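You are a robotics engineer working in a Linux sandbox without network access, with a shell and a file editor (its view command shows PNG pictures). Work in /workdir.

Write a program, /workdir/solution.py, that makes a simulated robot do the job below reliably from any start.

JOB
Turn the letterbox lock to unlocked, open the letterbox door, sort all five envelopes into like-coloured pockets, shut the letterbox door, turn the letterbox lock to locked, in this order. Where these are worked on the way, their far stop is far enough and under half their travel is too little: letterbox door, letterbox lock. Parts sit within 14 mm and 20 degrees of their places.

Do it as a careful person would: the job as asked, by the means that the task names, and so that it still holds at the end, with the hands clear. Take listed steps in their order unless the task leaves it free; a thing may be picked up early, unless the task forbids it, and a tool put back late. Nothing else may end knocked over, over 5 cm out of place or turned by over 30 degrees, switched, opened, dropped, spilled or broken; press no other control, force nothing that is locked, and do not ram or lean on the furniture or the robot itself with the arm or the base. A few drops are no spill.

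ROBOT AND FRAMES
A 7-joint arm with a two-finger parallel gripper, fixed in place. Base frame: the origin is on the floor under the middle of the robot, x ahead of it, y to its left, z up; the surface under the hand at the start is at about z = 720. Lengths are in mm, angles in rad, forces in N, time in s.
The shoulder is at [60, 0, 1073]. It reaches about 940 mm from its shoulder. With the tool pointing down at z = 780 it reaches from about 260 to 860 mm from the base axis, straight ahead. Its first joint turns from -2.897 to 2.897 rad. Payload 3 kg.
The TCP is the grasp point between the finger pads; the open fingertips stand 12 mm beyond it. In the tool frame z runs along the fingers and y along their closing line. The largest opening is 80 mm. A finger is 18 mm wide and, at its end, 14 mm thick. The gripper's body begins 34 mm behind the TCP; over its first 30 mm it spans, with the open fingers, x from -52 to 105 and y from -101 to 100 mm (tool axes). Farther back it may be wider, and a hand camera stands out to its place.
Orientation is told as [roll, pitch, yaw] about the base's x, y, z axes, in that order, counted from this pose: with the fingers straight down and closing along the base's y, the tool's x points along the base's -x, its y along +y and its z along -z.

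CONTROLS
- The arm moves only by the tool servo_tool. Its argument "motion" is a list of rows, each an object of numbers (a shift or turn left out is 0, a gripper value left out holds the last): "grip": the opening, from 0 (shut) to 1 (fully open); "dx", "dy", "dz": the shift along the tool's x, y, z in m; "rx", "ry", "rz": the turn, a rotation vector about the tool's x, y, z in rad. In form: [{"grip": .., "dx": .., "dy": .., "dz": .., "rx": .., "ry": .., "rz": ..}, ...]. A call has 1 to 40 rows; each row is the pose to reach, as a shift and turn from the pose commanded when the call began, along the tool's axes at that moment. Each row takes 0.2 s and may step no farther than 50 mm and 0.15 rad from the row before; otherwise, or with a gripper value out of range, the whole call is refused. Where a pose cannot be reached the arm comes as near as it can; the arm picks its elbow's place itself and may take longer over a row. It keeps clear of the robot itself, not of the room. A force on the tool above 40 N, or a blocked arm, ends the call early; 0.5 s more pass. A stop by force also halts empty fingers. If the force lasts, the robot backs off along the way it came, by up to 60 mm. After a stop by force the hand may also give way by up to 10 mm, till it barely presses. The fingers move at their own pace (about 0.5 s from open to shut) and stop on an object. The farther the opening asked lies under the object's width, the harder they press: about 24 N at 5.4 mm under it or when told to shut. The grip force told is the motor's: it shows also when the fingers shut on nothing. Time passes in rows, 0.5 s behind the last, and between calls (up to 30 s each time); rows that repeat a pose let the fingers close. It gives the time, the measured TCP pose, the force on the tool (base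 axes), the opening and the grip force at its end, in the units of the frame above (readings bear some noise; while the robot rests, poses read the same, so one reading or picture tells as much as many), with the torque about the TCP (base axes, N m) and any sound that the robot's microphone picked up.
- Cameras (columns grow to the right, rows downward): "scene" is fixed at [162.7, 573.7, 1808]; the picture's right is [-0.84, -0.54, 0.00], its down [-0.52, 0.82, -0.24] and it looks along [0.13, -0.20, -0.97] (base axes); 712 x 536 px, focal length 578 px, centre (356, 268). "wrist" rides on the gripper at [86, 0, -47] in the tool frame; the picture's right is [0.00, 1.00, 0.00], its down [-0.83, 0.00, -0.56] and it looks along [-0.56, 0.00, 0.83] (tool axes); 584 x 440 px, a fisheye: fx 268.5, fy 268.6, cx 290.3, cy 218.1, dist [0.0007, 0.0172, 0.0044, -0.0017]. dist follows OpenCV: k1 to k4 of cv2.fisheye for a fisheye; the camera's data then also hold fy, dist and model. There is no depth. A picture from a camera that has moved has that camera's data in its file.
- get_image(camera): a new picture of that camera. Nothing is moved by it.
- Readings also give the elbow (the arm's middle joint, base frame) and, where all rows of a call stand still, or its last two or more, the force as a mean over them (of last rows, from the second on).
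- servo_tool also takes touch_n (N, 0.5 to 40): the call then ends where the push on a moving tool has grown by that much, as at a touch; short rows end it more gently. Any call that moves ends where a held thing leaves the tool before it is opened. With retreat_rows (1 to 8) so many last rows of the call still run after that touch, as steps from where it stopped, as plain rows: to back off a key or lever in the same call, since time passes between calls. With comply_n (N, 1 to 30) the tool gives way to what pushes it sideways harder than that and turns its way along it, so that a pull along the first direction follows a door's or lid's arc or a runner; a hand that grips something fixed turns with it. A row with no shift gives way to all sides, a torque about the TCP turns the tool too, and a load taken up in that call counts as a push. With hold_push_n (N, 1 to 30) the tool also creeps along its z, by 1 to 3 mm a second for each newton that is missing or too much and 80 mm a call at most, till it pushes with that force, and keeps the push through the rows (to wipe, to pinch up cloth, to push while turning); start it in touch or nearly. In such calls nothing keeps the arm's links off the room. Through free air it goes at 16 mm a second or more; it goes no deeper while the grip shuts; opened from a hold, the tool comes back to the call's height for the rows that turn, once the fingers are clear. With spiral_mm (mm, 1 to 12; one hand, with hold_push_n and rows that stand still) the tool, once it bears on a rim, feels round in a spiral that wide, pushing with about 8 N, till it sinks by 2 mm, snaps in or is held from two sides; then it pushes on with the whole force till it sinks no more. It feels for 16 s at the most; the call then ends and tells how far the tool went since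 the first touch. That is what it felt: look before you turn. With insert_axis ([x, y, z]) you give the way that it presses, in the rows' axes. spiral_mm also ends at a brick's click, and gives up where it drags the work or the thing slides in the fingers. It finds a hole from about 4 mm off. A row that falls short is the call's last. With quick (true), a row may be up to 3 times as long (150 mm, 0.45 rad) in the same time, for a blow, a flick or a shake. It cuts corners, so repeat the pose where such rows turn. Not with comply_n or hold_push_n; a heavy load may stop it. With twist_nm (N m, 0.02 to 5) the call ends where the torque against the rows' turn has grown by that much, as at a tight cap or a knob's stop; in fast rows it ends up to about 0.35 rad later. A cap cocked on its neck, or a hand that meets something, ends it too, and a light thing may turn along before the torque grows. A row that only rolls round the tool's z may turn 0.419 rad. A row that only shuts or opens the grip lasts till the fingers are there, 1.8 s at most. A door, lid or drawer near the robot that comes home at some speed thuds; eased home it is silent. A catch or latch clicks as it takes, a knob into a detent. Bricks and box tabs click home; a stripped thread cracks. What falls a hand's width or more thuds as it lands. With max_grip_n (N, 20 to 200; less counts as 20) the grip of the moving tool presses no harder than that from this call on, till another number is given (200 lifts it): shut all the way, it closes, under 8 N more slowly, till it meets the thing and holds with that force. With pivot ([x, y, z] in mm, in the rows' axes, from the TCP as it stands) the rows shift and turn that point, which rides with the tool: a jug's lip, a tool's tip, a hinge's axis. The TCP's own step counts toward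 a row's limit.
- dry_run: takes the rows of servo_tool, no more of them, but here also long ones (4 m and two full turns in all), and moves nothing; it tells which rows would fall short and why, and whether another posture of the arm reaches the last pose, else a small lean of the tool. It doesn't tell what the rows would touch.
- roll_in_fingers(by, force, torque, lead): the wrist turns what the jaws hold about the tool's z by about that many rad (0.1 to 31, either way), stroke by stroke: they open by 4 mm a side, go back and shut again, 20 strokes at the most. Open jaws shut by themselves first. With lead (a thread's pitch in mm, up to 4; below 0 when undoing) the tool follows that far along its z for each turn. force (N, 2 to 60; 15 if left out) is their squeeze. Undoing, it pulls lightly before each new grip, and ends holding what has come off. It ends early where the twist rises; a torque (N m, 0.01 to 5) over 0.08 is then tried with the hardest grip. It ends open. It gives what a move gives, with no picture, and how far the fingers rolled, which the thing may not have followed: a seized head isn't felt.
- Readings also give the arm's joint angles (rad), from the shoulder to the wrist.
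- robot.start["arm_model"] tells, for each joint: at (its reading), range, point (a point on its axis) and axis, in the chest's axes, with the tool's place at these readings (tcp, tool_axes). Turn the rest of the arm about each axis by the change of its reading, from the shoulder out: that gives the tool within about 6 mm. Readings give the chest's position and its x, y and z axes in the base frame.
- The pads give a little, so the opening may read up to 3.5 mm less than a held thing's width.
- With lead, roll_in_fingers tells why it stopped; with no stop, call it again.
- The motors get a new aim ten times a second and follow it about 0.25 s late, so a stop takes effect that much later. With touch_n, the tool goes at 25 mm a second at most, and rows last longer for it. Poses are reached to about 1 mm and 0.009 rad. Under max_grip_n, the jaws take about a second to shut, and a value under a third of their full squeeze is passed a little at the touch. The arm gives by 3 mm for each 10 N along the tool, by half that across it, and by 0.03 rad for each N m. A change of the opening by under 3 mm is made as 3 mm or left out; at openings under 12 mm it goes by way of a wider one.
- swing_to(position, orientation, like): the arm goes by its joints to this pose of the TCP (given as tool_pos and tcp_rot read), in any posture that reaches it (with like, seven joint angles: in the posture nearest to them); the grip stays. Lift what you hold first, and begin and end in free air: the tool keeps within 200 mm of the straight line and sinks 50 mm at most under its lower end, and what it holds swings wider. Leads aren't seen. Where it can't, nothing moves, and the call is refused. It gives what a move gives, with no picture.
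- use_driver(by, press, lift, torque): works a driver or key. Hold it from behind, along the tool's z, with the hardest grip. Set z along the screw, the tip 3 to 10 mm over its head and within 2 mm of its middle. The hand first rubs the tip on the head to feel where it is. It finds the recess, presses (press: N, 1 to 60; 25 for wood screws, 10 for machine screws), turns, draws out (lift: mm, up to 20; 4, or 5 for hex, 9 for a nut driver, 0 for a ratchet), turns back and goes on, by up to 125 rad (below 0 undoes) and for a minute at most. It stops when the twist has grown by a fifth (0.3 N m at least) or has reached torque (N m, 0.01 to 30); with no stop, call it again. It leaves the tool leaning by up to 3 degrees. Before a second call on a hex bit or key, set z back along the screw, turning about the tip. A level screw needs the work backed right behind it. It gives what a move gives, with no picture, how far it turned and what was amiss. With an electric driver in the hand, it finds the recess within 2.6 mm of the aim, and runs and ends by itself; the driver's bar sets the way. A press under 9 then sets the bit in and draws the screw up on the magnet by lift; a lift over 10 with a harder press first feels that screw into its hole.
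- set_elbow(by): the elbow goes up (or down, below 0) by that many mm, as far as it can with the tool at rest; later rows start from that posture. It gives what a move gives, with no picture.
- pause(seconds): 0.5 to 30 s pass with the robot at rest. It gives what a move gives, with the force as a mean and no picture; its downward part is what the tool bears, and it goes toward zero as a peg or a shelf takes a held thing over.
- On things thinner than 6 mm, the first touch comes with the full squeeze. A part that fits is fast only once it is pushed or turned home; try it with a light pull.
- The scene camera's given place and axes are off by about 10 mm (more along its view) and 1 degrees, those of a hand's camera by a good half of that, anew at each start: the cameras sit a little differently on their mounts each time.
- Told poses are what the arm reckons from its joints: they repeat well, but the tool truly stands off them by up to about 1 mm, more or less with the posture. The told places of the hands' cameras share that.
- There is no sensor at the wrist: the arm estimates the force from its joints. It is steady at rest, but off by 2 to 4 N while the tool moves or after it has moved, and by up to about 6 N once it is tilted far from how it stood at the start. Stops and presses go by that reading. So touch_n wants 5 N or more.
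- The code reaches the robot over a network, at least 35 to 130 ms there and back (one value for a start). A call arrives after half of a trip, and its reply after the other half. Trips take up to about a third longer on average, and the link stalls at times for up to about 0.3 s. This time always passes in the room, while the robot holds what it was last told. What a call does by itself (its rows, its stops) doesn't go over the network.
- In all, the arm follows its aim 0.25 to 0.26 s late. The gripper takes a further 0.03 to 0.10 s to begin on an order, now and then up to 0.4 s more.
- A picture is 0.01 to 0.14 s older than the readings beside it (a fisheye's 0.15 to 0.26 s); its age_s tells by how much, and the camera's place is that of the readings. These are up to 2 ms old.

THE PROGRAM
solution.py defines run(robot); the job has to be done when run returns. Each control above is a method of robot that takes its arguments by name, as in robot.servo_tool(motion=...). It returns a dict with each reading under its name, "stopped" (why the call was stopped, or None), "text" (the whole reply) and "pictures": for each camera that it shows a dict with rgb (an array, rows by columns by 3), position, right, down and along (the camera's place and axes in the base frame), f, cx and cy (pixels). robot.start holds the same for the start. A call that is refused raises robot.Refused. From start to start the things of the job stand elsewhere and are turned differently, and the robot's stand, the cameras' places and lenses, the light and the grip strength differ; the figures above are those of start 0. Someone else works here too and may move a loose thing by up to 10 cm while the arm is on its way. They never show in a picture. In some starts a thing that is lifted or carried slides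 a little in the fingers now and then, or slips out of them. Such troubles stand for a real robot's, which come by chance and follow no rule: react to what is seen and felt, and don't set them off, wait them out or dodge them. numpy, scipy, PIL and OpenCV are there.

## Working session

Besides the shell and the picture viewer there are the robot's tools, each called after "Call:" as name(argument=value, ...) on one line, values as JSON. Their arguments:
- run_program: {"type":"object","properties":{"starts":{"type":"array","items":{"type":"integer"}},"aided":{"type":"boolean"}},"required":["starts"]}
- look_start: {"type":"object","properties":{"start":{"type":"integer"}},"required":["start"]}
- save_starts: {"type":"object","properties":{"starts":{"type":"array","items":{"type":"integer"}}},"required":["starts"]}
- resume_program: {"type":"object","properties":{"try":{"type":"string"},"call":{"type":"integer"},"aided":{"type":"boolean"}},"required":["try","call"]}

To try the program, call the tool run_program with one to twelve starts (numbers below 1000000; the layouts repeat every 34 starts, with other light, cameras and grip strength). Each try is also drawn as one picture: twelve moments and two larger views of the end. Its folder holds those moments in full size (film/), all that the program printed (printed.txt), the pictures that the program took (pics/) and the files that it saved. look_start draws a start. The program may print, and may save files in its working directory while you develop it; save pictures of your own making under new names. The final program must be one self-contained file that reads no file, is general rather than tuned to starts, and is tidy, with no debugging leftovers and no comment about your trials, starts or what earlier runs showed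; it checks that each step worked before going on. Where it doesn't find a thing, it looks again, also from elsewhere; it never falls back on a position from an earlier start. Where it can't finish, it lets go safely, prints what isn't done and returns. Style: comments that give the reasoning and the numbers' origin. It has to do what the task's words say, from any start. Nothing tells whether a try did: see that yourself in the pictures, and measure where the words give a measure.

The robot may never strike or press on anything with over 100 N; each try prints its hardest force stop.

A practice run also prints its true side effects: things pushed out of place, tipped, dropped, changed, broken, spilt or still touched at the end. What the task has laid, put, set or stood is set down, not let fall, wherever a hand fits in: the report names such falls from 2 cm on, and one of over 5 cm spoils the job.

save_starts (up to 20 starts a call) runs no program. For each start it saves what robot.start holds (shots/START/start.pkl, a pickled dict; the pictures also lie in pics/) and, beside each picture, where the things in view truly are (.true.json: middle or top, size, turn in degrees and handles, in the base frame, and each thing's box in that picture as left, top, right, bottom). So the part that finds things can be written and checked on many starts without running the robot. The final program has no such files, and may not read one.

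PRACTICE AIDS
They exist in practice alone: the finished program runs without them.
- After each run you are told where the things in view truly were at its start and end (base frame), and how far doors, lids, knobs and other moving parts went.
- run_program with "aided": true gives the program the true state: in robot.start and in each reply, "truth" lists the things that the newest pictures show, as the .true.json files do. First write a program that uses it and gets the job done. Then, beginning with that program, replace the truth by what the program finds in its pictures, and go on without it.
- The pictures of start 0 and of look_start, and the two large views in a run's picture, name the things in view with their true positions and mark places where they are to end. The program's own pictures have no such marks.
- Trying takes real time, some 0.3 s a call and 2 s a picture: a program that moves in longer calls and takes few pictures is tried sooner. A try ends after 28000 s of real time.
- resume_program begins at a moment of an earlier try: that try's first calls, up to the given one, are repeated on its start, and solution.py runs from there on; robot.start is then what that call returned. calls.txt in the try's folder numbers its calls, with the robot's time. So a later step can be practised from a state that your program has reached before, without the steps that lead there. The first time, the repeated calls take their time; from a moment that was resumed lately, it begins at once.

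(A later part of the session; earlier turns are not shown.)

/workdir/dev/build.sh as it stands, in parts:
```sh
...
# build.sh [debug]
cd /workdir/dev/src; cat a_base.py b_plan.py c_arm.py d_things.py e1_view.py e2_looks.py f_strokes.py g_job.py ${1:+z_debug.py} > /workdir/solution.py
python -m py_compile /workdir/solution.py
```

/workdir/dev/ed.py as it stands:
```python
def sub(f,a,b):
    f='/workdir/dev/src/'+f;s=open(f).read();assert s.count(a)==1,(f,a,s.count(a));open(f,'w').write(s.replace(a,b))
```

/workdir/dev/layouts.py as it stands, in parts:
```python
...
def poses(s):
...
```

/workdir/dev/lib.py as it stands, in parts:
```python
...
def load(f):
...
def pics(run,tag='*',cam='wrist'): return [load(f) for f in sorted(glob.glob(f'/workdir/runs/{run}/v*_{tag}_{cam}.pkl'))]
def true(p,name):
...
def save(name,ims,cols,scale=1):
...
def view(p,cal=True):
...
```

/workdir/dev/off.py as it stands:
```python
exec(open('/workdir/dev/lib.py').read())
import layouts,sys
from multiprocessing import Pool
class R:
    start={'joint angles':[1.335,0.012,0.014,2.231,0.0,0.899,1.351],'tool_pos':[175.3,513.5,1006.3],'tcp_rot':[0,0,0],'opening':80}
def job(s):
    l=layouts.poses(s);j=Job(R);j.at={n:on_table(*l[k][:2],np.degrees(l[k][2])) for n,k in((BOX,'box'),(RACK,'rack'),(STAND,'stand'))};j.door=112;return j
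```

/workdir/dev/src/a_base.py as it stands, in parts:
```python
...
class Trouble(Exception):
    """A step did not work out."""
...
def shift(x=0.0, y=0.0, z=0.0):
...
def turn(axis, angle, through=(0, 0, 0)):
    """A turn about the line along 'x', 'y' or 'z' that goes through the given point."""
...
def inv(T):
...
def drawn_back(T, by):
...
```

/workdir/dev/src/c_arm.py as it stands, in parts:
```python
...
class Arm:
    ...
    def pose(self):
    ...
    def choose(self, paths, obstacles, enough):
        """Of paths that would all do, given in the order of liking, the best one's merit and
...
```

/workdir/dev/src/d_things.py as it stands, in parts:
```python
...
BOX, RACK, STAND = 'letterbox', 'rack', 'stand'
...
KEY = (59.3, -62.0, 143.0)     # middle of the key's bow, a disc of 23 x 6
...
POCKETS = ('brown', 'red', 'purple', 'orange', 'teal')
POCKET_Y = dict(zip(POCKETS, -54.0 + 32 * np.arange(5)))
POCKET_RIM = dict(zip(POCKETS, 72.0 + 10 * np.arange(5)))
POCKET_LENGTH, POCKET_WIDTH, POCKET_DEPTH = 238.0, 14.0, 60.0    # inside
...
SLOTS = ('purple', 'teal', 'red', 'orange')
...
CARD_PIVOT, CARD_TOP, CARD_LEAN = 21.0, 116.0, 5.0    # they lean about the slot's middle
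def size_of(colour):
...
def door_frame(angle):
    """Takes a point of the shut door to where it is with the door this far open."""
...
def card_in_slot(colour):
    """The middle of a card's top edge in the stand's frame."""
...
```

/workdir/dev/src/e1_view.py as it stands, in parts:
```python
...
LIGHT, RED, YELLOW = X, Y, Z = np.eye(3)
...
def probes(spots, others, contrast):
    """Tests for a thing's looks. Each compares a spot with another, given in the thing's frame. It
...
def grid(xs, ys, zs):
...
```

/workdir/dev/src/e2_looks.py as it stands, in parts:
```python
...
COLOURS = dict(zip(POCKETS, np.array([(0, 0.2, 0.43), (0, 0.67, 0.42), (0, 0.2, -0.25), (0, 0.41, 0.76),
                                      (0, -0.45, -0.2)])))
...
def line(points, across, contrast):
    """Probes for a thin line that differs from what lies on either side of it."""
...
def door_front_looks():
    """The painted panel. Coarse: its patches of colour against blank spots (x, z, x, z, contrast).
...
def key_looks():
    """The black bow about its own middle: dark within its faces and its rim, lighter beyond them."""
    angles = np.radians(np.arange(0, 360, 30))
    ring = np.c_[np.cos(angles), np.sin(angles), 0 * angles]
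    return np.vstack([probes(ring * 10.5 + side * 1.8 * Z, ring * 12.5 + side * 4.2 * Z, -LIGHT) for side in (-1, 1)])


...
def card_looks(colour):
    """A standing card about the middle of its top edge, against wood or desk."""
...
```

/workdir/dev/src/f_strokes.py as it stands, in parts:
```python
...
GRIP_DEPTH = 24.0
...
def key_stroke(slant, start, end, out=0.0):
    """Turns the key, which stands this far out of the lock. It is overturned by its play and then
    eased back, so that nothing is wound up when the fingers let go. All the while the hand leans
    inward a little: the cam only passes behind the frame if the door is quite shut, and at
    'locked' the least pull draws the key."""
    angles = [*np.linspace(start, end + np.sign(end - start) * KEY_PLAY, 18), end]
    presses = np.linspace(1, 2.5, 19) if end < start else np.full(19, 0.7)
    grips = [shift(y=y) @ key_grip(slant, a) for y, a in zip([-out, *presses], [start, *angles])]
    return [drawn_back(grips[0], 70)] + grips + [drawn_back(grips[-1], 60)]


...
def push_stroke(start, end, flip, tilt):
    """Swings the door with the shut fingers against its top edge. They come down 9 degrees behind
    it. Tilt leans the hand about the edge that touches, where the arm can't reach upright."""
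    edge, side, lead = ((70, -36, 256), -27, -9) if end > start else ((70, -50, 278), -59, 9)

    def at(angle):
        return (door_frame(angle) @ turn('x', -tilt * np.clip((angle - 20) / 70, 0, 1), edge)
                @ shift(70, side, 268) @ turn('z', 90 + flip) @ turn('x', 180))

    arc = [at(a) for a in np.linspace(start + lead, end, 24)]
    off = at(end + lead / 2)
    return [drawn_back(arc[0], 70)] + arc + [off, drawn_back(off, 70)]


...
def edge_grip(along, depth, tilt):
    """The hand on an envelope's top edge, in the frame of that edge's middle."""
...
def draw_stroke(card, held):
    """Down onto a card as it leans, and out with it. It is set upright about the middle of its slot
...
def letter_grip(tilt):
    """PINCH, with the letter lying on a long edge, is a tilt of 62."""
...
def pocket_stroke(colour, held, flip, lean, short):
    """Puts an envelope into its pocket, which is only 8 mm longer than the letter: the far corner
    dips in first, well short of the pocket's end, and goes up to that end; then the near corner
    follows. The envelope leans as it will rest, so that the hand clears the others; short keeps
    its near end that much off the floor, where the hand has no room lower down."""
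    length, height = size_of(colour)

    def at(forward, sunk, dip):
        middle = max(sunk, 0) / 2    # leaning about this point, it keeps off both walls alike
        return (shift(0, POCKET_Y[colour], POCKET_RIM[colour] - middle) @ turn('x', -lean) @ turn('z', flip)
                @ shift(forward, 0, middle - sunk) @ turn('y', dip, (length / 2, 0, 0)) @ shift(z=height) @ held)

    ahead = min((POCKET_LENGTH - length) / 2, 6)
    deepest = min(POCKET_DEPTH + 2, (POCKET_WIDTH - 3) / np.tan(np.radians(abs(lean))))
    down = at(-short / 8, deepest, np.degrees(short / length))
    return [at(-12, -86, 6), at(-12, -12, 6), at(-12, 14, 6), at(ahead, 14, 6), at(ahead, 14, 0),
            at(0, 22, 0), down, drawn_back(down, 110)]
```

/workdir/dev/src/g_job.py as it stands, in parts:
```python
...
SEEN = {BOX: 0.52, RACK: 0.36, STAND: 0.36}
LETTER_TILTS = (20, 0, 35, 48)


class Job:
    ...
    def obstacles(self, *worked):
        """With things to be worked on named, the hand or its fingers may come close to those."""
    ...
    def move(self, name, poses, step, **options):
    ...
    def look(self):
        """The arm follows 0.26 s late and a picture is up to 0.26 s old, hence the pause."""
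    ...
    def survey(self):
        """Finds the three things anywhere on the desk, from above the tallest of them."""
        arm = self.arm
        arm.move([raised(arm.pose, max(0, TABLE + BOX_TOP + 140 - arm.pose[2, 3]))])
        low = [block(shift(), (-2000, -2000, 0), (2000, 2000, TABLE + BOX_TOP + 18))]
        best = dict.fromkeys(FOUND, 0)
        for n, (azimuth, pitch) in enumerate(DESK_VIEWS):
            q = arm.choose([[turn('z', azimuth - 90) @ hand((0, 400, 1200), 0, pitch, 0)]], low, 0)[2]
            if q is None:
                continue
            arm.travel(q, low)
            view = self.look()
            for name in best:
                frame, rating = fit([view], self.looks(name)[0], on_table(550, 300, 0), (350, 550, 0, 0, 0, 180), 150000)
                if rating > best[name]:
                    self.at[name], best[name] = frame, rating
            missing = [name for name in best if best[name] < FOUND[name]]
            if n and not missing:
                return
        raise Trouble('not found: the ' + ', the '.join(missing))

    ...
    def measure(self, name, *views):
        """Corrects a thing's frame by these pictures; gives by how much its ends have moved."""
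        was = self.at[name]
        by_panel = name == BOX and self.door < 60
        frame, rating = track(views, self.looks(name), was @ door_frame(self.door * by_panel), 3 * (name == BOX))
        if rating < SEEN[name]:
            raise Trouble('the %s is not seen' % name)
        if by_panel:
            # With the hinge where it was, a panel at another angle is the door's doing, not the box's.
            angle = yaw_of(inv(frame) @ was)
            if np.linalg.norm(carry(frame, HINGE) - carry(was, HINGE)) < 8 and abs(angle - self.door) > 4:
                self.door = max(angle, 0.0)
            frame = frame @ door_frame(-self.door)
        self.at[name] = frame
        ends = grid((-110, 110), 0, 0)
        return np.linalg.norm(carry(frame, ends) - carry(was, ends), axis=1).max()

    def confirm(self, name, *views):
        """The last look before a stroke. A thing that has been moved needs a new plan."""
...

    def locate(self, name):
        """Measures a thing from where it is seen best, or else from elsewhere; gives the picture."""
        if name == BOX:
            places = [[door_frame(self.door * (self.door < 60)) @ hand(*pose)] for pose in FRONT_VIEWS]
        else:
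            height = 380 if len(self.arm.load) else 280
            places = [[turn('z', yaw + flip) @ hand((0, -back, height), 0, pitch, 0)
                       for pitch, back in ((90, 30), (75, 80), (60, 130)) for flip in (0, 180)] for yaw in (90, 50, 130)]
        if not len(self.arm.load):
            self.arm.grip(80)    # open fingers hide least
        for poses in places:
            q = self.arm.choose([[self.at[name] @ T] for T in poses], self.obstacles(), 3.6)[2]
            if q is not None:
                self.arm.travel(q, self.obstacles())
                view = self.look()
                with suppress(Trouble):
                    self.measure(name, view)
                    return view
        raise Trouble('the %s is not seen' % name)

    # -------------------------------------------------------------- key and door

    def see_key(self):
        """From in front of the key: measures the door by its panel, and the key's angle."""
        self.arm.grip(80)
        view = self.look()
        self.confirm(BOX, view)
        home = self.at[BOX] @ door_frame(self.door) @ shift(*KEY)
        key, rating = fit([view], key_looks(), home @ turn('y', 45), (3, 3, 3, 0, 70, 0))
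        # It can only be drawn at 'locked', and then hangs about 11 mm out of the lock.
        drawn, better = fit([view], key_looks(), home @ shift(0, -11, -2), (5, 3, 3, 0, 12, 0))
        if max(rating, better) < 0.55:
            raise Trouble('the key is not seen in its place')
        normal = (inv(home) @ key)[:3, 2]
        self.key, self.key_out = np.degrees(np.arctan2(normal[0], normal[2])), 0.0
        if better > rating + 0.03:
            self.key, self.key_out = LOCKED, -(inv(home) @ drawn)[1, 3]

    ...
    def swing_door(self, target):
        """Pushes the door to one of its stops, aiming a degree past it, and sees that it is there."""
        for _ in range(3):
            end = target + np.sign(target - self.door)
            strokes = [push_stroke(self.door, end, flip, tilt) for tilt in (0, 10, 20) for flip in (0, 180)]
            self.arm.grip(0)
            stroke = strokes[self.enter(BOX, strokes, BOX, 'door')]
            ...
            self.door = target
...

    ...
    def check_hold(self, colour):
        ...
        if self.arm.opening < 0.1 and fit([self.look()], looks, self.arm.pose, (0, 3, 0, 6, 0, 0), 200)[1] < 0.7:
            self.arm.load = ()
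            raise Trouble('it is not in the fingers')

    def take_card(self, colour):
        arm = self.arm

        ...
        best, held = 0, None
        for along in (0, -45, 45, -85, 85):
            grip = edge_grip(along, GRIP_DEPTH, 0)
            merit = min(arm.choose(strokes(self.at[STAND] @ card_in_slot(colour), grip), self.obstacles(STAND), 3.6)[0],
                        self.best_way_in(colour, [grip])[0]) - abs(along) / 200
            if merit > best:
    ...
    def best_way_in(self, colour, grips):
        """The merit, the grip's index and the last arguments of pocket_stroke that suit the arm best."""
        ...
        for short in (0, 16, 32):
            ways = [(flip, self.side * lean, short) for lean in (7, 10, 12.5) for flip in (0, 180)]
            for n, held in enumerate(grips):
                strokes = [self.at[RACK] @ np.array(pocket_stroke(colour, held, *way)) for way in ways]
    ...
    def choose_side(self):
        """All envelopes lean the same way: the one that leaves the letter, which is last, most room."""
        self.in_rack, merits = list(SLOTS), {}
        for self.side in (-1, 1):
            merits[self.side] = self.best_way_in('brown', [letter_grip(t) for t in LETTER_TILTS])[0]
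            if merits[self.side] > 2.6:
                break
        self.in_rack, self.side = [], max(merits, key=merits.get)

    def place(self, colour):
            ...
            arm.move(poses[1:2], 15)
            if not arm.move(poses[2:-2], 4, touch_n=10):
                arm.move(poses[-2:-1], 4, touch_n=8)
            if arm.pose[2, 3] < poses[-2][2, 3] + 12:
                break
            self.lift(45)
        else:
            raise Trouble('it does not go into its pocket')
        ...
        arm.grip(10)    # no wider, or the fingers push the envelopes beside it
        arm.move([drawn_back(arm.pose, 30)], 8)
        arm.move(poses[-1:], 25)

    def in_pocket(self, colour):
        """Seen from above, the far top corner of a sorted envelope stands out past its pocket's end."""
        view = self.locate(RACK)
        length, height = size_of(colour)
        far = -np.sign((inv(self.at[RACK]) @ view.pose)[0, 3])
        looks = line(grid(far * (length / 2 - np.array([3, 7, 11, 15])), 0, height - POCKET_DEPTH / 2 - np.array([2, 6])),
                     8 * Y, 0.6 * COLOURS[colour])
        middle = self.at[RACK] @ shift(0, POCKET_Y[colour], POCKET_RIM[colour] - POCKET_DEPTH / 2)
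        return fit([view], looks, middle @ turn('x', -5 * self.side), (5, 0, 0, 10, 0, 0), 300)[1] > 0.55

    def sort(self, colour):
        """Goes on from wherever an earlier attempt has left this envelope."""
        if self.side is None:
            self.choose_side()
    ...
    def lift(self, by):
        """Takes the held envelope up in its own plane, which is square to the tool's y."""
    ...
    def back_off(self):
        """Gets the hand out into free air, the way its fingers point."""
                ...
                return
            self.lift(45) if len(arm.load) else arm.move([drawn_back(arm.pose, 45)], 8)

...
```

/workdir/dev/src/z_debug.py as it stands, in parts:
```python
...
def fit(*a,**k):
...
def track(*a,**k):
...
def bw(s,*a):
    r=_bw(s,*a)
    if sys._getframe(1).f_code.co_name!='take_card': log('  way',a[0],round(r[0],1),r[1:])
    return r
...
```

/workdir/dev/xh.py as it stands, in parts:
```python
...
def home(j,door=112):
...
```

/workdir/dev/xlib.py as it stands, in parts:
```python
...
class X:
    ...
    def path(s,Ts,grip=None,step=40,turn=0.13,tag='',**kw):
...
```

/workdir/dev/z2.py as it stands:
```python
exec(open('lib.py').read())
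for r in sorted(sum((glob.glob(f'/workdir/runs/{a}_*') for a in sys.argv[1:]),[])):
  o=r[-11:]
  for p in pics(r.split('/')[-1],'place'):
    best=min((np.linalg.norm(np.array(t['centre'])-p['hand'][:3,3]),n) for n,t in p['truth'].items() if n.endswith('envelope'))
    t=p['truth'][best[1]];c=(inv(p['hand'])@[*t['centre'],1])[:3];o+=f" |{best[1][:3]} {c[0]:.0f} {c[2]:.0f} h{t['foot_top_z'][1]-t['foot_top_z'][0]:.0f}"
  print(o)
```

Call:
run_program(starts=[26,38,23], aided=true)

```text
start 26: the program ran to its end; ended at 281 s after 174 calls; force stops 0; side effects: none; picture: runs/040_start26/film.png
truly, at the start (base frame, mm): letterbox door middle [368.0, 686.0, 858.0], turned to 0.0 degrees (shut 0.0, open 112.0); sorting rack middle [651.0, 493.0, 776.0], turned 130.0 degrees; red envelope middle [585.0, 274.0, 781.0], turned -48.0 degrees; purple envelope middle [538.0, 231.0, 781.0], turned -48.0 degrees; orange envelope middle [609.0, 296.0, 781.0], turned -48.0 degrees; teal envelope middle [561.0, 252.0, 781.0], turned -48.0 degrees; black key middle [381.0, 628.0, 863.0], turned 20.0 degrees; letterbox middle [410.0, 702.0, 866.0], turned -70.0 degrees
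truly, at the end (base frame, mm): letterbox door middle [368.0, 686.0, 858.0], turned to 0.0 degrees (shut 0.0, open 112.0); sorting rack middle [651.0, 493.0, 776.0], turned 130.0 degrees; red envelope middle [663.0, 506.0, 796.0], turned -50.0 degrees; purple envelope middle [641.0, 482.0, 806.0], turned -50.0 degrees; orange envelope middle [614.0, 464.0, 816.0], turned -50.0 degrees; teal envelope middle [590.0, 443.0, 826.0], turned -50.0 degrees; black key middle [381.0, 628.0, 863.0], turned 20.0 degrees; letterbox middle [410.0, 702.0, 866.0], turned -70.0 degrees; letter stand middle [571.0, 261.0, 738.0], turned -47.0 degrees; rubber stamp middle [778.0, 262.0, 759.0], turned -57.0 degrees
truly, parts that move: letterbox door turns from 0 (shut) to 112 (open) degrees: 0 at the start, 0 to 0 on the way, 0 at the end; letterbox lock turns from 0 (shut) to 90 (open) degrees: 0 at the start, 0 to 0 on the way, 0 at the end
red None
purple None
orange None
teal None

start 38: the program ran to its end; ended at 309 s after 182 calls; force stops 0; side effects: none; picture: runs/040_start38/film.png
truly, at the start (base frame, mm): letterbox lock middle [355.0, 641.0, 863.0], turned to 0.0 degrees (shut 0.0, open 90.0); letterbox door middle [323.0, 701.0, 858.0], turned to 0.0 degrees (shut 0.0, open 112.0); sorting rack middle [560.0, 536.0, 776.0], turned 46.0 degrees; red envelope middle [351.0, 354.0, 781.0], turned -41.0 degrees; purple envelope middle [309.0, 306.0, 781.0], turned -41.0 degrees; orange envelope middle [372.0, 379.0, 781.0], turned -41.0 degrees; teal envelope middle [330.0, 330.0, 781.0], turned -41.0 degrees; black key middle [337.0, 643.0, 863.0], turned 22.0 degrees; letter stand middle [339.0, 340.0, 738.0], turned -41.0 degrees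; letterbox middle [365.0, 717.0, 866.0], turned -68.0 degrees
truly, at the end (base frame, mm): letterbox door middle [323.0, 701.0, 858.0], turned to 0.0 degrees (shut 0.0, open 112.0); sorting rack middle [560.0, 536.0, 776.0], turned 46.0 degrees; red envelope middle [579.0, 518.0, 796.0], turned 46.0 degrees; purple envelope middle [556.0, 540.0, 806.0], turned 46.0 degrees; orange envelope middle [533.0, 563.0, 817.0], turned -134.0 degrees; teal envelope middle [513.0, 587.0, 826.0], turned -134.0 degrees; letterbox middle [365.0, 717.0, 866.0], turned -68.0 degrees; black key middle [337.0, 643.0, 863.0], turned 22.0 degrees; rubber stamp middle [636.0, 262.0, 759.0], turned -57.0 degrees; letter stand middle [339.0, 340.0, 738.0], turned -41.0 degrees
truly, parts that move: letterbox lock turns from 0 (shut) to 90 (open) degrees: 0 at the start, 0 to 0 on the way, 0 at the end; letterbox door turns from 0 (shut) to 112 (open) degrees: 0 at the start, 0 to 0 on the way, 0 at the end; letter scale tare button slides from 0 (shut) to 2 (open) mm: -0 at the start, -0 to -0 on the way, -0 at the end
red None
purple None
orange None
teal None

start 23: the program ran to its end; ended at 404 s after 228 calls; force stops 0; side effects: none; picture: runs/040_start23/film.png
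truly, at the start (base frame, mm): letterbox door middle [376.0, 677.0, 858.0], turned to 0.0 degrees (shut 0.0, open 112.0); sorting rack middle [658.0, 499.0, 776.0], turned -162.0 degrees; red envelope middle [409.0, 354.0, 781.0], turned -44.0 degrees; purple envelope middle [364.0, 309.0, 781.0], turned -44.0 degrees; orange envelope middle [431.0, 377.0, 781.0], turned -44.0 degrees; teal envelope middle [387.0, 332.0, 781.0], turned -44.0 degrees; letter stand middle [395.0, 341.0, 738.0], turned -44.0 degrees
truly, at the end (base frame, mm): letterbox door middle [376.0, 677.0, 858.0], turned to 0.0 degrees (shut 0.0, open 112.0); sorting rack middle [658.0, 499.0, 776.0], turned -162.0 degrees; red envelope middle [651.0, 515.0, 796.0], turned -162.0 degrees; purple envelope middle [663.0, 485.0, 806.0], turned -162.0 degrees; orange envelope middle [676.0, 456.0, 816.0], turned -162.0 degrees; teal envelope middle [712.0, 360.0, 721.0], turned -162.0 degrees; rubber stamp middle [742.0, 227.0, 759.0], turned -57.0 degrees; ink pad middle [877.0, 205.0, 728.0], turned -41.0 degrees; letter stand middle [396.0, 341.0, 738.0], turned -45.0 degrees; black key middle [411.0, 629.0, 863.0], turned 45.0 degrees; letterbox middle [407.0, 709.0, 866.0], turned -45.0 degrees
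truly, parts that move: letterbox door turns from 0 (shut) to 112 (open) degrees: 0 at the start, 0 to 0 on the way, 0 at the end; letterbox lock turns from 0 (shut) to 90 (open) degrees: 0 at the start, 0 to 0 on the way, 0 at the end
red None
purple None
orange None
TROUBLE  place it does not go into its pocket 0.3
TROUBLE  place it does not go into its pocket 0.3
TROUBLE  place it does not go into its pocket 0.29
TROUBLE  place it does not go into its pocket 0.29
teal it does not go into its pocket
```

```bash
cd /workdir/dev; python z2.py 040; grep -h "STOP\| way" ../runs/040*/log.txt | sed 's/the force on the tool changed by as much as was asked; the commanded pose now lies\?//' | cut -c1-120 | head -30
```

```text
040_start23 |red 3 31 h132 |pur -1 32 h132 |ora -3 31 h132 |tea -1 42 h132 |tea -1 42 h129 |tea -2 42 h130 |tea -2 42 h128
040_start26 |red 1 31 h132 |pur -3 31 h132 |ora -1 30 h131 |tea -1 31 h131
040_start38 |red -2 32 h132 |pur -2 33 h129 |ora 3 32 h132 |tea 45 32 h128
  way brown 2.4 (1, (180, -7, 16))
  way brown 3.2 (3, (180, 7, 0))
  way red 3.5 (0, (0, 7, 0))
  way purple 3.7 (0, (0, 7, 0))
  way orange 3.7 (0, (0, 7, 0))
  way teal 3.7 (0, (0, 7, 0))
STOP place.move.f stopped in row 10:  [-1.2, -1.3, 1.3] [683.1, 422.1, 868.4]
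STOP place.move.f stopped in row 10:  [0.3, -1.4, 1.5] [676.8, 420.0, 868.2]
STOP place.move.f stopped in row 10:  [-0.3, -0.9, 1.2] [689.3, 423.0, 867.8]
  way teal 3.8 (0, (0, 7, 0))
STOP place.move.f stopped in row 10:  [-0.6, -0.9, 2.3] [683.0, 422.1, 868.2]
STOP place.move.f stopped in row 10:  [-0.6, -1.0, 2.4] [676.5, 419.2, 867.9]
STOP place.move.f stopped in row 10:  [-0.2, -0.8, 2.0] [689.2, 423.9, 868.0]
  way teal 3.8 (0, (0, 7, 0))
STOP place.move.f stopped in row 10:  [-0.8, -0.8, 2.1] [683.8, 422.4, 868.0]
STOP place.move.f stopped in row 10:  [-1.0, -2.1, 2.2] [675.8, 418.9, 867.8]
STOP place.move.f stopped in row 9:  [-0.5, -0.8, 3.1] [688.9, 423.8, 868.0]
  way teal 3.8 (0, (0, 7, 0))
STOP place.move.f stopped in row 10:  [-1.0, -0.9, 2.7] [682.8, 421.9, 868.0]
STOP place.move.f stopped in row 10:  [-0.1, -2.0, 1.5] [676.5, 420.0, 867.9]
STOP place.move.f stopped in row 9:  [-0.9, -0.9, 1.6] [689.0, 423.0, 868.1]
STOP put_down.move.f stopped in row 34:  [-1.4, -0.5, 1.5] [694.6, 406.2, 842.3]
  way brown 0 (None, None)
  way brown 2.6 (1, (180, 12.5, 16))
  way red 3.6 (0, (180, 7, 0))
  way purple 3.7 (0, (0, 7, 0))
  way orange 3.7 (0, (0, 7, 0))
  way teal 3.7 (0, (0, 7, 0))
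  way brown 3.5 (1, (0, -10, 0))
  way red 4.1 (0, (0, -7, 0))
```

```bash
cd /workdir/dev
python - <<'E'
exec(open('lib.py').read())
ims=[]
for r,k in(('033_start36',0),('033_start36',-1),('033_start29',-1),('033_start23',1)):
    P=pics(r,'inpocket-locate');p=P[k];print(p['file'],p['side'])
    ims.append(cv2.resize(p['rgb'][40:400,110:470],None,fx=1.1,fy=1.1))
P=pics('033_start30','*seekey')
for p in P[3:5]: print(p['file'],p['truth']['black key'],p['truth']['letterbox lock']['now']);ims.append(cv2.resize(p['rgb'][130:310,200:380],None,fx=2.2,fy=2.2))
save('m1.png',ims,3)
E
```

```text
/workdir/runs/033_start36/v20_inpocket-locate_wrist.pkl -1
/workdir/runs/033_start36/v43_inpocket-locate_wrist.pkl -1
/workdir/runs/033_start29/v40_inpocket-locate_wrist.pkl -1
/workdir/runs/033_start23/v24_inpocket-locate_wrist.pkl 1
/workdir/runs/033_start30/v17_opendoor-seekey_wrist.pkl {'name': 'black key', 'centre': [365.0, 540.0, 863.0], 'size': [40.0, 23.0, 6.0], 'yaw': 10.0, 'tilt': 88, 'foot_top_z': [851.0, 875.0]} 88.0
/workdir/runs/033_start30/v41_setlock-seekey_wrist.pkl {'name': 'black key', 'centre': [428.0, 570.0, 863.0], 'size': [40.0, 23.0, 6.0], 'yaw': 36.0, 'tilt': 88, 'foot_top_z': [851.0, 875.0]} 88.0
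```

View /workdir/dev/m1.png

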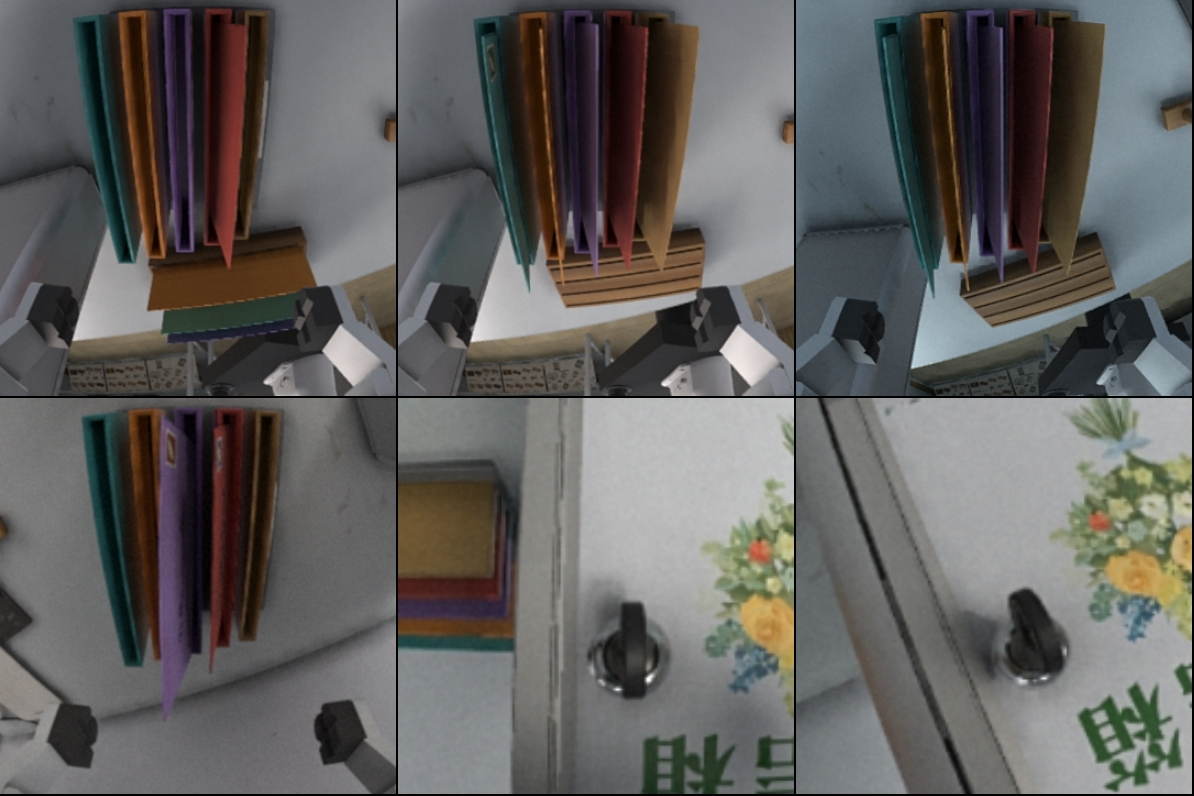

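```bash
cd /workdir/dev; grep -A5 "v17_\|v41_set" ../runs/033_start30/log.txt | cut -c1-120; grep -B3 -A3 "v41_swing" ../runs/033_start29/log.txt | cut -c1-130;  grep "measure letterbox\|look.*letter\|look.*steep" ../runs/033_start29/log.txt | cut -c1-120 | sed -n 7,16p; python - <<'E'
exec(open('lib.py').read())
p=pics('033_start30','opendoor-seekey')[1];v=view(p)
at,_=track([v],door_front_looks(),p['at'][BOX]@door_frame(p['door']),3);home=at@shift(*KEY)
print((inv(home)@[*p['truth']['black key']['centre'],1])[:3],(inv(home)@v.pose)[:3,3])
for a in(70,80,88,100,113): 
    k,r=fit([v],key_looks(),home@turn('y',a),(3,3,3,0,.1,0));print(a,round(r,2),(inv(home)@k)[:3,3])
E
```

```text
look v17_opendoor-seekey t162 op79.9 box[438.0, 647.0, 866.0] -50.0 0 door 30.0 lock 88.0
  measure letterbox q0.66 moved 1.2 err[ 0.   1.  -0.6] -0.5 door 30.0
  fit see_key 0.68
  fit see_key 0.47
  see_key out 0.0 key 113.4
  enter open_door.swing_door 0
--
look v41_setlock-seekey t576 op79.9 box[434.0, 649.0, 866.0] -52.0 0 door 0.1 lock 88.0
  measure letterbox q0.87 moved 1.7 err[-1.   2.  -0.9] 0.3 door 0.0
  fit see_key 0.75
  fit see_key 0.35
  see_key out 0.0 key 115.0
  work_key t599 op23.9 box[434.0, 650.0, 866.0] -51.0 0 door 0.1 lock 2.1
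  fit in_pocket 0.32
TROUBLE  sort it is not seen in its pocket 0.32
  enter swing_door 2
look v41_swingdoor-locate t630 op80.1 box[405.0, 670.0, 866.0] -73.0 0 door 4.3 lock 87.6
  measure letterbox q0.81 moved 13.1 err[ 4.  -6.2 -0.5] -4.9 door 0.0
  swing_door t630 op80.1 box[405.0, 670.0, 866.0] -73.0 0 door 4.3 lock 87.6
look v42_setlock-locate t634 op80.1 box[405.0, 670.0, 866.0] -73.0 0 door 4.3 lock 87.6
  measure letterbox q0.86 moved 2.6 err[-0.3 -0.6  0.2] -0.7 door 112.0
look v30_takeletter-locate t445 op79.7 box[406.0, 669.0, 866.0] -73.0 0 door 112.0 lock 87.6
  measure letterbox q0.78 moved 1.3 err[-0.1 -1.1  0.4] -0.4 door 112.0
look v31_takeletter t455 op79.7 box[406.0, 669.0, 866.0] -73.0 0 door 112.0 lock 87.6
  measure letterbox q0.77 moved 2.9 err[ 0.3  0.8 -1.3] -0.6 door 112.0
look v32_takeletter t475 op79.7 box[406.0, 670.0, 866.0] -73.0 0 door 111.8 lock 87.6
look v33_takeletter-locate t488 op79.7 box[406.0, 670.0, 866.0] -73.0 0 door 111.8 lock 87.6
  measure letterbox q0.63 moved 3.2 err[ 0.7 -0.6 -0.1] -1.6 door 112.0
look v34_takeletter t495 op79.7 box[406.0, 670.0, 866.0] -73.0 0 door 111.8 lock 87.6
look v35_steepengrip t525 op0.3 box[405.0, 670.0, 866.0] -73.0 0 door 111.8 lock 87.6
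[0.8 8.4 0.6] [   7.6 -141.    12.4]
70 0.51 [ 1.4 -1.   1.3]
80 0.55 [ 1.5 -3.   0.8]
88 0.64 [ 0.3 -3.  -0. ]
100 0.61 [ 1.2 -3.   0.1]
113 0.68 [ 2.5  3.  -1.8]
```

```bash
cd /workdir/dev; cat > z3.py <<'E'
exec(open('lib.py').read())
D=[]
if not os.path.exists('keys.pkl'):
  for r in sorted(glob.glob('/workdir/runs/03[123]_*')):
    for p in pics(r.split('/')[-1],'*seekey'):
        v=view(p);at,_=track([v],door_front_looks(),p['at'][BOX]@door_frame(p['door']),3);t=p['truth']
        out=-(inv(true(p,'letterbox')@door_frame(t['letterbox door']['now']))@[*t['black key']['centre'],1])[1]-53
        D.append((p['file'],at@shift(*KEY),t['letterbox lock']['now'],out))
  pickle.dump(D,open('keys.pkl','wb'))
D=pickle.load(open('keys.pkl','rb'));V=[view(load(d[0])) for d in D]
def ring(a): a=np.radians(a);return np.c_[np.cos(a),np.sin(a),0*a]
def L(angles,r0=10.5,r1=12.5,z0=1.8,z1=4.2,tips=0,c=1):
    R=ring(np.array(angles));o=[probes(R*r0+s*z0*Z,R*r1+s*z1*Z,-c*LIGHT) for s in(-1,1)]
    if tips: R=ring(np.array([0,180.]));o+=[probes(R*10+s*1.5*Z,R*14+s*1.5*Z,-c*LIGHT) for s in(-1,1)]*tips
    return np.vstack(o)
A=[0,-15,-30,-45,180,195,210,225]
for name,looks in (('old',key_looks()),('ends',L(A)),('ends tips',L(A,tips=1)),('ends tips flat',L(A,10,10.5,tips=1)),('c2',L(A,10,11,tips=1,c=1.6)),('w',L(A,10,11,2,5,tips=1,c=1.6)),('c3',L(A+[15,165],10,11.5,2,4.5,tips=1,c=2.5))):
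    E=[]
    for v,(f,home,a,out) in zip(V,D):
        if out>4: continue
        k,r=fit([v],looks,home@turn('y',45),(3,2,3,0,70,0));n=(inv(home)@k)[:3,2];E.append((np.degrees(np.arctan2(n[0],n[2]))-a,r))
    E=np.array(E);print(name,len(E),'rms %.1f'%E[:,0].std(),np.sort(E[:,0])[[0,1,2,-3,-2,-1]],np.sort(E[:,1])[:3].round(2)*100)
E
python z3.py
```

```text
old 108 rms 3.7 [-2.7 -2.6 -2.2  3.7 25.1 27. ] [68. 68. 69.]
ends 108 rms 0.7 [-2.2 -1.6 -1.5  1.6  1.6  2.1] [80. 83. 83.]
ends tips 108 rms 0.7 [-1.8 -1.6 -1.4  1.6  1.7  2.3] [79. 83. 84.]
ends tips flat 108 rms 0.9 [-2.1 -2.1 -1.7  1.9  2.6  3.2] [76. 81. 82.]
c2 108 rms 0.8 [-2.  -1.8 -1.5  1.7  1.8  3.2] [66. 69. 72.]
w 108 rms 1.8 [-5.  -1.6 -1.5  7.1  7.4  9. ] [66. 67. 70.]
c3 108 rms 0.8 [-1.9 -1.6 -1.5  2.3  2.4  2.5] [51. 55. 56.]
```

```bash
cd /workdir/dev; python - <<'E'
from ed import sub
sub('e2_looks.py','''    """The black bow about its own middle: dark within its faces and its rim, lighter beyond them."""
    angles = np.radians(np.arange(0, 360, 30))
''','''    """The black bow about its own middle: dark within its faces and its rim, lighter beyond them.
    Only its two sides count, for the rest is seen against the dark face of the lock."""
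    angles = np.radians([0, -15, -30, -45, 180, 195, 210, 225])
''')
E
python - <<'E'
exec(open('lib.py').read())
D=pickle.load(open('keys.pkl','rb'));W=[]
for f,home,a,out in D:
    if a>20: continue
    v=view(load(f));k,r=fit([v],key_looks(),home@turn('y',45),(3,2,3,0,70,0));n=(inv(home)@k)[:3,2]
    k2,r2=fit([v], key_looks(), home @ shift(0, -11, -2), (5, 3, 3, 0, 12, 0))
    if out>4: print(f[24:33],'%.0f ang %.1f %.2f %.2f'%(out,np.degrees(np.arctan2(n[0],n[2])),r,r2))
    else: W.append(r2-r)
print(np.sort(W)[-4:]*100)
E
```

```text
4/v42_set 10 ang 11.9 0.85 0.91
4/v44_set 10 ang 13.0 0.87 0.89
4/v45_set 11 ang 12.8 0.86 0.91
4/v47_set 11 ang 15.1 0.85 0.87
4/v49_set 11 ang 15.3 0.82 0.88
4/v50_set 13 ang 14.7 0.73 0.85
4/v52_set 13 ang 22.2 0.78 0.87
4/v54_set 13 ang 21.1 0.78 0.83
4/v55_set 13 ang 32.8 0.71 0.81
5/v47_set 9 ang 1.5 0.94 0.93
7/v41_set 11 ang 2.6 0.94 0.93
8/v42_set 11 ang 2.6 0.94 0.93
1/v42_set 9 ang 5.7 0.80 0.80
[-1.7 -1.4 -1.2 -0.7]
```

```bash
cd /workdir/dev; python - <<'E'
from ed import sub
sub('f_strokes.py','''    """Puts an envelope into its pocket, which is only 8 mm longer than the letter: the far corner
    dips in first, well short of the pocket's end, and goes up to that end; then the near corner
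    follows. The envelope leans as it will rest, so that the hand clears the others; short keeps
    its near end that much off the floor, where the hand has no room lower down."""''','''    """Puts an envelope into its pocket. It goes in along its own plane, so that it may have slid
    down in the fingers, and leans as it will rest, so that the hand clears the others. Short keeps
    its near end that much off the floor, where the hand has no room lower down.
    The pocket is only 8 mm longer than the letter. So the letter's far corner dips in first, well
    short of the pocket's end, and goes up to that end; then the near corner follows."""''')
sub('f_strokes.py','''    ahead = min((POCKET_LENGTH - length) / 2, 6)
''','''    back, ahead, dip = (0, 0, 0) if colour in SLOTS else (-12, (POCKET_LENGTH - length) / 2 - 1, 8)
''')
sub('f_strokes.py','''[at(-12, -86, 6), at(-12, -12, 6), at(-12, 14, 6), at(ahead, 14, 6), at(ahead, 14, 0),''','''[at(back, -86, dip), at(back, -30, dip), at(back, 14, dip), at(ahead, 14, dip), at(ahead, 14, 0),''')
sub('f_strokes.py','down, drawn_back(down, 110)]','down, drawn_back(down, 120)]')
sub('g_job.py','''            ways = [(flip, self.side * lean, short) for lean in (7, 10, 12.5) for flip in (0, 180)]
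''','''            leans = (7, 10, 12.5) if colour in SLOTS or self.side < 0 else (-7, -10, 7, 12.5)
            ways = [(flip, self.side * lean, short) for lean in leans for flip in (0, 180)]
''')
E
cat > z1.py <<'E'
exec(open('off.py').read())
def f(s):
    j=job(s);j.in_rack=list(SLOTS);j.untaken=[];o=f'{s}'
    for j.side in(-1,1):
        j.in_rack=list(SLOTS)
        m,n,w=j.best_way_in('brown',[letter_grip(t) for t in LETTER_TILTS]);o+=f' | {m:.1f} {n} {w}'.replace(', ',',')
        for k,c in enumerate(POCKETS[1:]):
            j.in_rack=list(POCKETS[1:k+1]);o+=' %.1f'%j.best_way_in(c,[edge_grip(0,GRIP_DEPTH,0)])[0]
    return o
with Pool(2) as p: print('\n'.join(p.map(f,range(34))))
E
OMP_NUM_THREADS=1 OPENBLAS_NUM_THREADS=1 python z1.py
```

```text
0 | 3.6 0 (0,-12.5,0) 4.0 3.4 3.4 3.4 | 3.4 0 (0,-10,0) 3.5 3.5 3.5 2.5
1 | 3.6 3 (0,-12.5,0) 0.0 0.0 2.9 3.2 | 3.4 3 (0,-7,0) 3.5 3.4 3.4 0.0
2 | 3.7 0 (0,-12.5,0) 4.1 3.4 3.4 3.4 | 3.4 0 (0,-7,0) 3.5 3.5 3.2 0.0
3 | 3.4 1 (180,-10,0) 4.2 3.4 3.4 3.4 | 3.7 1 (0,-7,0) 3.6 3.8 3.8 3.8
4 | 3.7 0 (0,-12.5,0) 4.0 3.4 3.4 0.0 | 3.5 0 (0,-10,0) 3.5 3.0 0.0 0.0
5 | 3.7 0 (0,-12.5,0) 4.1 3.4 3.4 3.4 | 3.5 0 (0,-7,0) 3.5 3.6 3.5 0.0
6 | 3.4 0 (0,-10,0) 4.1 3.4 3.4 3.5 | 3.6 0 (0,-7,0) 3.2 0.0 0.0 0.0
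7 | 3.5 1 (0,-10,0) 4.2 3.4 3.4 3.4 | 3.6 0 (0,-7,0) 3.5 3.7 3.7 3.7
8 | 3.5 0 (180,-10,0) 4.2 3.4 3.4 3.4 | 3.6 0 (180,-7,0) 3.5 3.7 3.7 3.7
9 | 0.0 None None 0.0 0.0 0.0 3.2 | 2.5 1 (0,12.5,16) 3.5 3.7 3.7 3.7
10 | 3.7 0 (180,-12.5,0) 3.4 3.4 3.4 3.4 | 3.4 0 (180,-10,0) 3.5 3.7 3.7 3.7
11 | 3.6 0 (180,-12.5,0) 4.3 3.5 3.5 3.5 | 3.4 0 (180,-10,0) 3.6 3.8 3.8 3.7
12 | 3.6 2 (0,-12.5,0) 3.8 3.4 3.4 3.4 | 3.4 2 (0,-7,0) 3.5 3.7 3.4 0.0
13 | 0.0 None None 0.0 2.7 3.3 3.5 | 3.0 3 (0,7,0) 3.4 3.7 3.4 3.7
14 | 3.7 0 (180,-12.5,0) 4.3 3.5 3.4 3.4 | 3.4 0 (180,-10,0) 3.5 3.7 3.7 3.6
15 | 3.5 3 (180,-12.5,0) 4.3 3.4 3.4 3.4 | 3.5 1 (180,-7,0) 3.6 3.7 3.7 3.7
16 | 3.2 3 (0,-7,0) 3.5 3.3 3.5 3.4 | 3.4 3 (0,-7,0) 3.5 3.6 3.7 3.6
17 | 3.5 0 (180,-10,0) 4.2 3.4 3.6 3.6 | 3.6 0 (180,-7,0) 3.5 3.6 0.0 0.0
18 | 2.9 3 (180,-7,0) 3.0 3.4 3.6 3.5 | 2.9 3 (180,-7,0) 3.3 3.1 0.0 0.0
19 | 3.5 0 (180,-10,0) 4.2 3.4 3.6 3.3 | 3.6 0 (180,-7,0) 2.5 0.0 0.0 0.0
20 | 3.6 0 (180,-12.5,0) 4.0 3.5 3.5 3.5 | 3.4 0 (180,-10,0) 3.6 3.8 3.7 3.7
21 | 3.7 0 (0,-12.5,0) 4.0 3.4 3.4 3.4 | 3.5 0 (0,-10,0) 3.5 3.5 3.5 3.2
22 | 3.6 2 (0,-12.5,0) 3.5 3.3 3.4 3.4 | 3.4 2 (0,-7,0) 3.5 3.7 3.7 3.7
23 | 2.3 1 (180,-7,16) 0.0 2.8 3.1 3.4 | 2.9 3 (180,7,0) 3.5 3.7 3.7 3.7
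24 | 3.4 1 (0,-7,0) 4.3 3.4 3.4 3.4 | 3.5 0 (180,-7,0) 3.5 3.7 3.5 0.0
25 | 0.0 None None 4.2 3.4 3.4 3.4 | 2.9 3 (180,7,0) 3.5 3.8 3.8 3.8
26 | 0.0 None None 0.0 0.0 3.2 3.4 | 2.5 1 (0,12.5,16) 3.5 3.7 3.7 3.7
27 | 3.4 3 (0,-10,0) 4.0 3.4 3.4 3.4 | 3.5 0 (0,-7,0) 3.4 3.6 3.6 3.6
28 | 1.1 0 (180,-7,32) 3.8 3.4 3.4 3.4 | 2.5 1 (0,12.5,16) 3.5 3.7 3.8 3.8
29 | 3.8 0 (0,-12.5,0) 4.1 3.4 3.4 3.5 | 3.5 0 (0,-7,0) 3.4 3.1 0.0 0.0
30 | 3.5 0 (180,-10,0) 4.3 3.4 3.6 3.6 | 3.6 0 (180,-7,0) 3.5 3.2 0.0 0.0
31 | 3.7 0 (180,-12.5,0) 4.2 3.6 3.6 3.1 | 3.4 0 (180,-10,0) 0.0 0.0 0.0 0.0
32 | 3.6 1 (0,-10,0) 4.3 3.4 3.4 3.4 | 3.4 0 (180,-7,0) 3.6 3.7 3.7 3.7
33 | 0.0 None None 3.1 3.3 3.5 3.6 | 2.5 1 (0,12.5,16) 3.5 3.7 3.7 3.7
```

```bash
cd /workdir/dev; python - <<'E'
from ed import sub
sub('g_job.py','''        """All envelopes lean the same way: the one that leaves the letter, which is last, most room."""
        self.in_rack, merits = list(SLOTS), {}
        for self.side in (-1, 1):
            merits[self.side] = self.best_way_in('brown', [letter_grip(t) for t in LETTER_TILTS])[0]
            if merits[self.side] > 2.6:
                break
''','''        """The cards all lean the same way: the one that leaves most room at the rack's two ends."""
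        merits = {}
        for self.side in (-1, 1):
            self.in_rack = list(SLOTS)
            worst = self.best_way_in('brown', [letter_grip(t) for t in LETTER_TILTS])[0]
            for colour, self.in_rack in (('red', []), ('teal', POCKETS[1:-1])):
                worst = min(worst, self.best_way_in(colour, CARD_GRIPS)[0])
            merits[self.side] = worst
            if worst > 3.2:
                break
''')
sub('g_job.py','LETTER_TILTS = (20, 0, 35, 48)\n','''LETTER_TILTS = (20, 0, 35, 48)
CARD_GRIPS = [edge_grip(along, GRIP_DEPTH, 0) for along in (0, -45, 45, -85, 85)]
''')
sub('g_job.py','''        for along in (0, -45, 45, -85, 85):
            grip = edge_grip(along, GRIP_DEPTH, 0)
''','''        for grip in CARD_GRIPS:
''')
sub('g_job.py','- abs(along) / 200','- abs(grip[0, 3]) / 200')
sub('g_job.py','''        arm = self.arm

        def strokes(card, held):''','''        arm = self.arm
        overview = self.locate(STAND)

        def strokes(card, held):''')
sub('g_job.py','''        view = self.look()
        self.confirm(STAND, view)
        card, rating = fit([view], card_looks(colour), self.at[STAND] @ card_in_slot(colour), (0, 0, 0, 16, 0, 1),
                           500, (0, 0, CARD_PIVOT - CARD_TOP))
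        if rating < 0.5:
''','''        views = [overview, self.look()]
        self.confirm(STAND, *views)
        card, rating = fit(views, card_looks(colour), self.at[STAND] @ card_in_slot(colour), (3, 0, 0, 16, 0, 1),
                           1000, (0, 0, CARD_PIVOT - CARD_TOP))
        if rating < 0.5:
''')
sub('g_job.py','''            if not arm.move(poses[2:-2], 4, touch_n=10):
                arm.move(poses[-2:-1], 4, touch_n=8)
            if arm.pose[2, 3] < poses[-2][2, 3] + 12:
                break
            self.lift(45)
''','''            if not arm.move(poses[2:-2], 4, touch_n=10):
                arm.move(poses[-2:-1], 4, touch_n=8)    # it is past the rim: a touch now is the floor
                break
            self.lift(45)
''')
sub('g_job.py','arm.move([drawn_back(arm.pose, 30)], 8)','arm.move([drawn_back(arm.pose, 45)], 8)')
sub('g_job.py','''    def locate(self, name):
        """Measures a thing from where it is seen best, or else from elsewhere; gives the picture."""
''','''    def views_of(self, name):
        """Measures a thing from one place after another, and yields the pictures that show it."""
''')
sub('g_job.py','for yaw in (90, 50, 130)]','for yaw in (90, 0, 50)]')
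sub('g_job.py','''                with suppress(Trouble):
                    self.measure(name, view)
                    return view
        raise Trouble('the %s is not seen' % name)
''','''                with suppress(Trouble):
                    self.measure(name, view)
                    yield view

    def locate(self, name):
        for view in self.views_of(name):
            return view
        raise Trouble('the %s is not seen' % name)
''')
s=open('src/g_job.py').read();a=s.index('    def in_pocket');b=s.index('    def sort(')
sub('g_job.py',s[a:b],'''    def in_pocket(self, colour):
        """Seen from above, a far top corner of a sorted envelope stands out past its pocket's end."""
        length, height = size_of(colour)
        for view in self.views_of(RACK):
            middle = self.at[RACK] @ shift(0, POCKET_Y[colour], POCKET_RIM[colour] - POCKET_DEPTH / 2)
            for end in (-1, 1):
                corner = grid(end * (length / 2 - np.arange(3, 16, 4)), 0, height - POCKET_DEPTH / 2 - np.array([2, 6]))
                looks = line(corner, 8 * Y, 0.6 * COLOURS[colour])
                if end * (inv(middle) @ view.pose)[0, 3] < 30 and fit([view], looks, middle, (5, 0, 0, 15, 0, 0), 400)[1] > 0.55:
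                    return True
        return False

''')
sub('g_job.py','''            arm.load = ()
            self.back_off()
''','''            arm.load = ()
            arm.grip(20)
            arm.move([drawn_back(arm.pose, 60)], 8)
''')
sub('g_job.py','''        for _ in range(3):
            end = target''','''        if self.door > 60:
            self.locate(BOX)
        for _ in range(3):
            end = target''')
sub('g_job.py','abs(angle - self.door) > 4','abs(angle - self.door) > 3')
sub('g_job.py',"(3, 3, 3, 0, 70, 0))","(3, 2, 3, 0, 70, 0))")
sub('g_job.py',"better > rating + 0.03","better > rating + 0.01")
sub('g_job.py',"max(rating, better) < 0.55","max(rating, better) < 0.6")
sub('f_strokes.py',"off = at(end + lead / 2)","off = at(end + lead / 4)")
sub('f_strokes.py',"np.linspace(1, 2.5, 19)","np.linspace(2, 3.5, 19)")
sub('z_debug.py',"if sys._getframe(1).f_code.co_name!='take_card'","if sys._getframe(1).f_code.co_name not in('take_card','choose_side')")
E
cat > z1.py <<'E'
exec(open('off.py').read())
def f(s):
    j=job(s);t=time.process_time();j.choose_side();o=f'{s}:{j.side:+d} {time.process_time()-t:.0f}s'
    for k,c in enumerate(POCKETS[1:]):
        j.in_rack=list(POCKETS[1:k+1]);j.untaken=list(POCKETS[k+1:])+['brown'];best=0
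        for n,g in enumerate(CARD_GRIPS):
            m=min(j.arm.choose([draw_stroke(j.at[STAND]@card_in_slot(c)@turn('z',f),g) for f in(0,180)],j.obstacles(STAND),3.6)[0],j.best_way_in(c,[g])[0])-abs(g[0,3])/200
            if m>best: best=m;bn=n
            if m>2.6: break
        o+=' %.1f'%best+(f'/{bn}' if best and bn else '')
    j.in_rack=list(SLOTS);j.untaken=[]
    return o+' b%.1f'%j.best_way_in('brown',[letter_grip(t) for t in LETTER_TILTS])[0]
with Pool(2) as p: print(' | '.join(p.map(f,range(34))))
E
OMP_NUM_THREADS=1 OPENBLAS_NUM_THREADS=1 python z1.py
```

```text
0:-1 1s 3.1 2.8 3.2 3.0 b3.6 | 1:-1 4s 2.9/1 3.0/2 2.9 3.2 b3.6 | 2:-1 4s 3.2 3.2 2.9/1 3.2 b3.7 | 3:-1 2s 3.2 3.2 3.2 3.2 b3.4 | 4:-1 3s 3.2 3.1 3.2 3.0/1 b3.7 | 5:-1 2s 3.2 3.1 3.2 3.2 b3.7 | 6:-1 2s 3.2 3.2 3.1 3.2 b3.4 | 7:-1 2s 3.2 2.9 3.2 3.1 b3.5 | 8:-1 1s 3.1 2.7/1 3.2 3.0 b3.5 | 9:+1 13s 3.2 3.2 3.2 3.2 b2.5 | 10:-1 4s 3.2 3.1 3.0/1 3.2 b3.7 | 11:-1 1s 3.2 3.0 3.2 3.2 b3.6 | 12:-1 2s 3.2 3.2 2.7/3 3.2 b3.6 | 13:+1 7s 3.2 3.2 3.2 3.2 b3.0 | 14:-1 1s 3.2 3.0 3.2 3.1 b3.7 | 15:-1 3s 3.2 3.1 3.2 3.2 b3.5 | 16:+1 6s 3.2 3.1 3.2 3.2 b3.4 | 17:-1 3s 3.2 3.2 3.2 3.2 b3.5 | 18:-1 10s 3.0 3.1 3.2 3.2 b2.9 | 19:-1 2s 3.2 3.2 3.2 3.2 b3.5 | 20:-1 1s 3.2 3.1 3.2 3.2 b3.6 | 21:-1 1s 3.2 3.1 3.2 3.1 b3.7 | 22:-1 2s 3.2 3.2 3.2 3.2 b3.6 | 23:+1 11s 3.2 3.2 3.2 3.2 b2.9 | 24:-1 2s 3.2 3.1 3.2 3.2 b3.4 | 25:+1 13s 3.2 3.2 3.2 3.2 b2.9 | 26:+1 17s 3.2 3.2 3.2 3.2 b2.5 | 27:-1 3s 3.2 3.1 3.2 3.2 b3.4 | 28:+1 12s 3.2 3.1 3.2 3.2 b2.5 | 29:-1 2s 3.2 3.2 3.2 3.2 b3.8 | 30:-1 2s 3.2 3.2 3.2 3.2 b3.5 | 31:-1 4s 3.2 3.2 3.0/1 3.1 b3.7 | 32:-1 2s 3.0 2.6 3.1 2.8 b3.6 | 33:+1 12s 3.2 3.0 3.2 3.1 b2.5
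```

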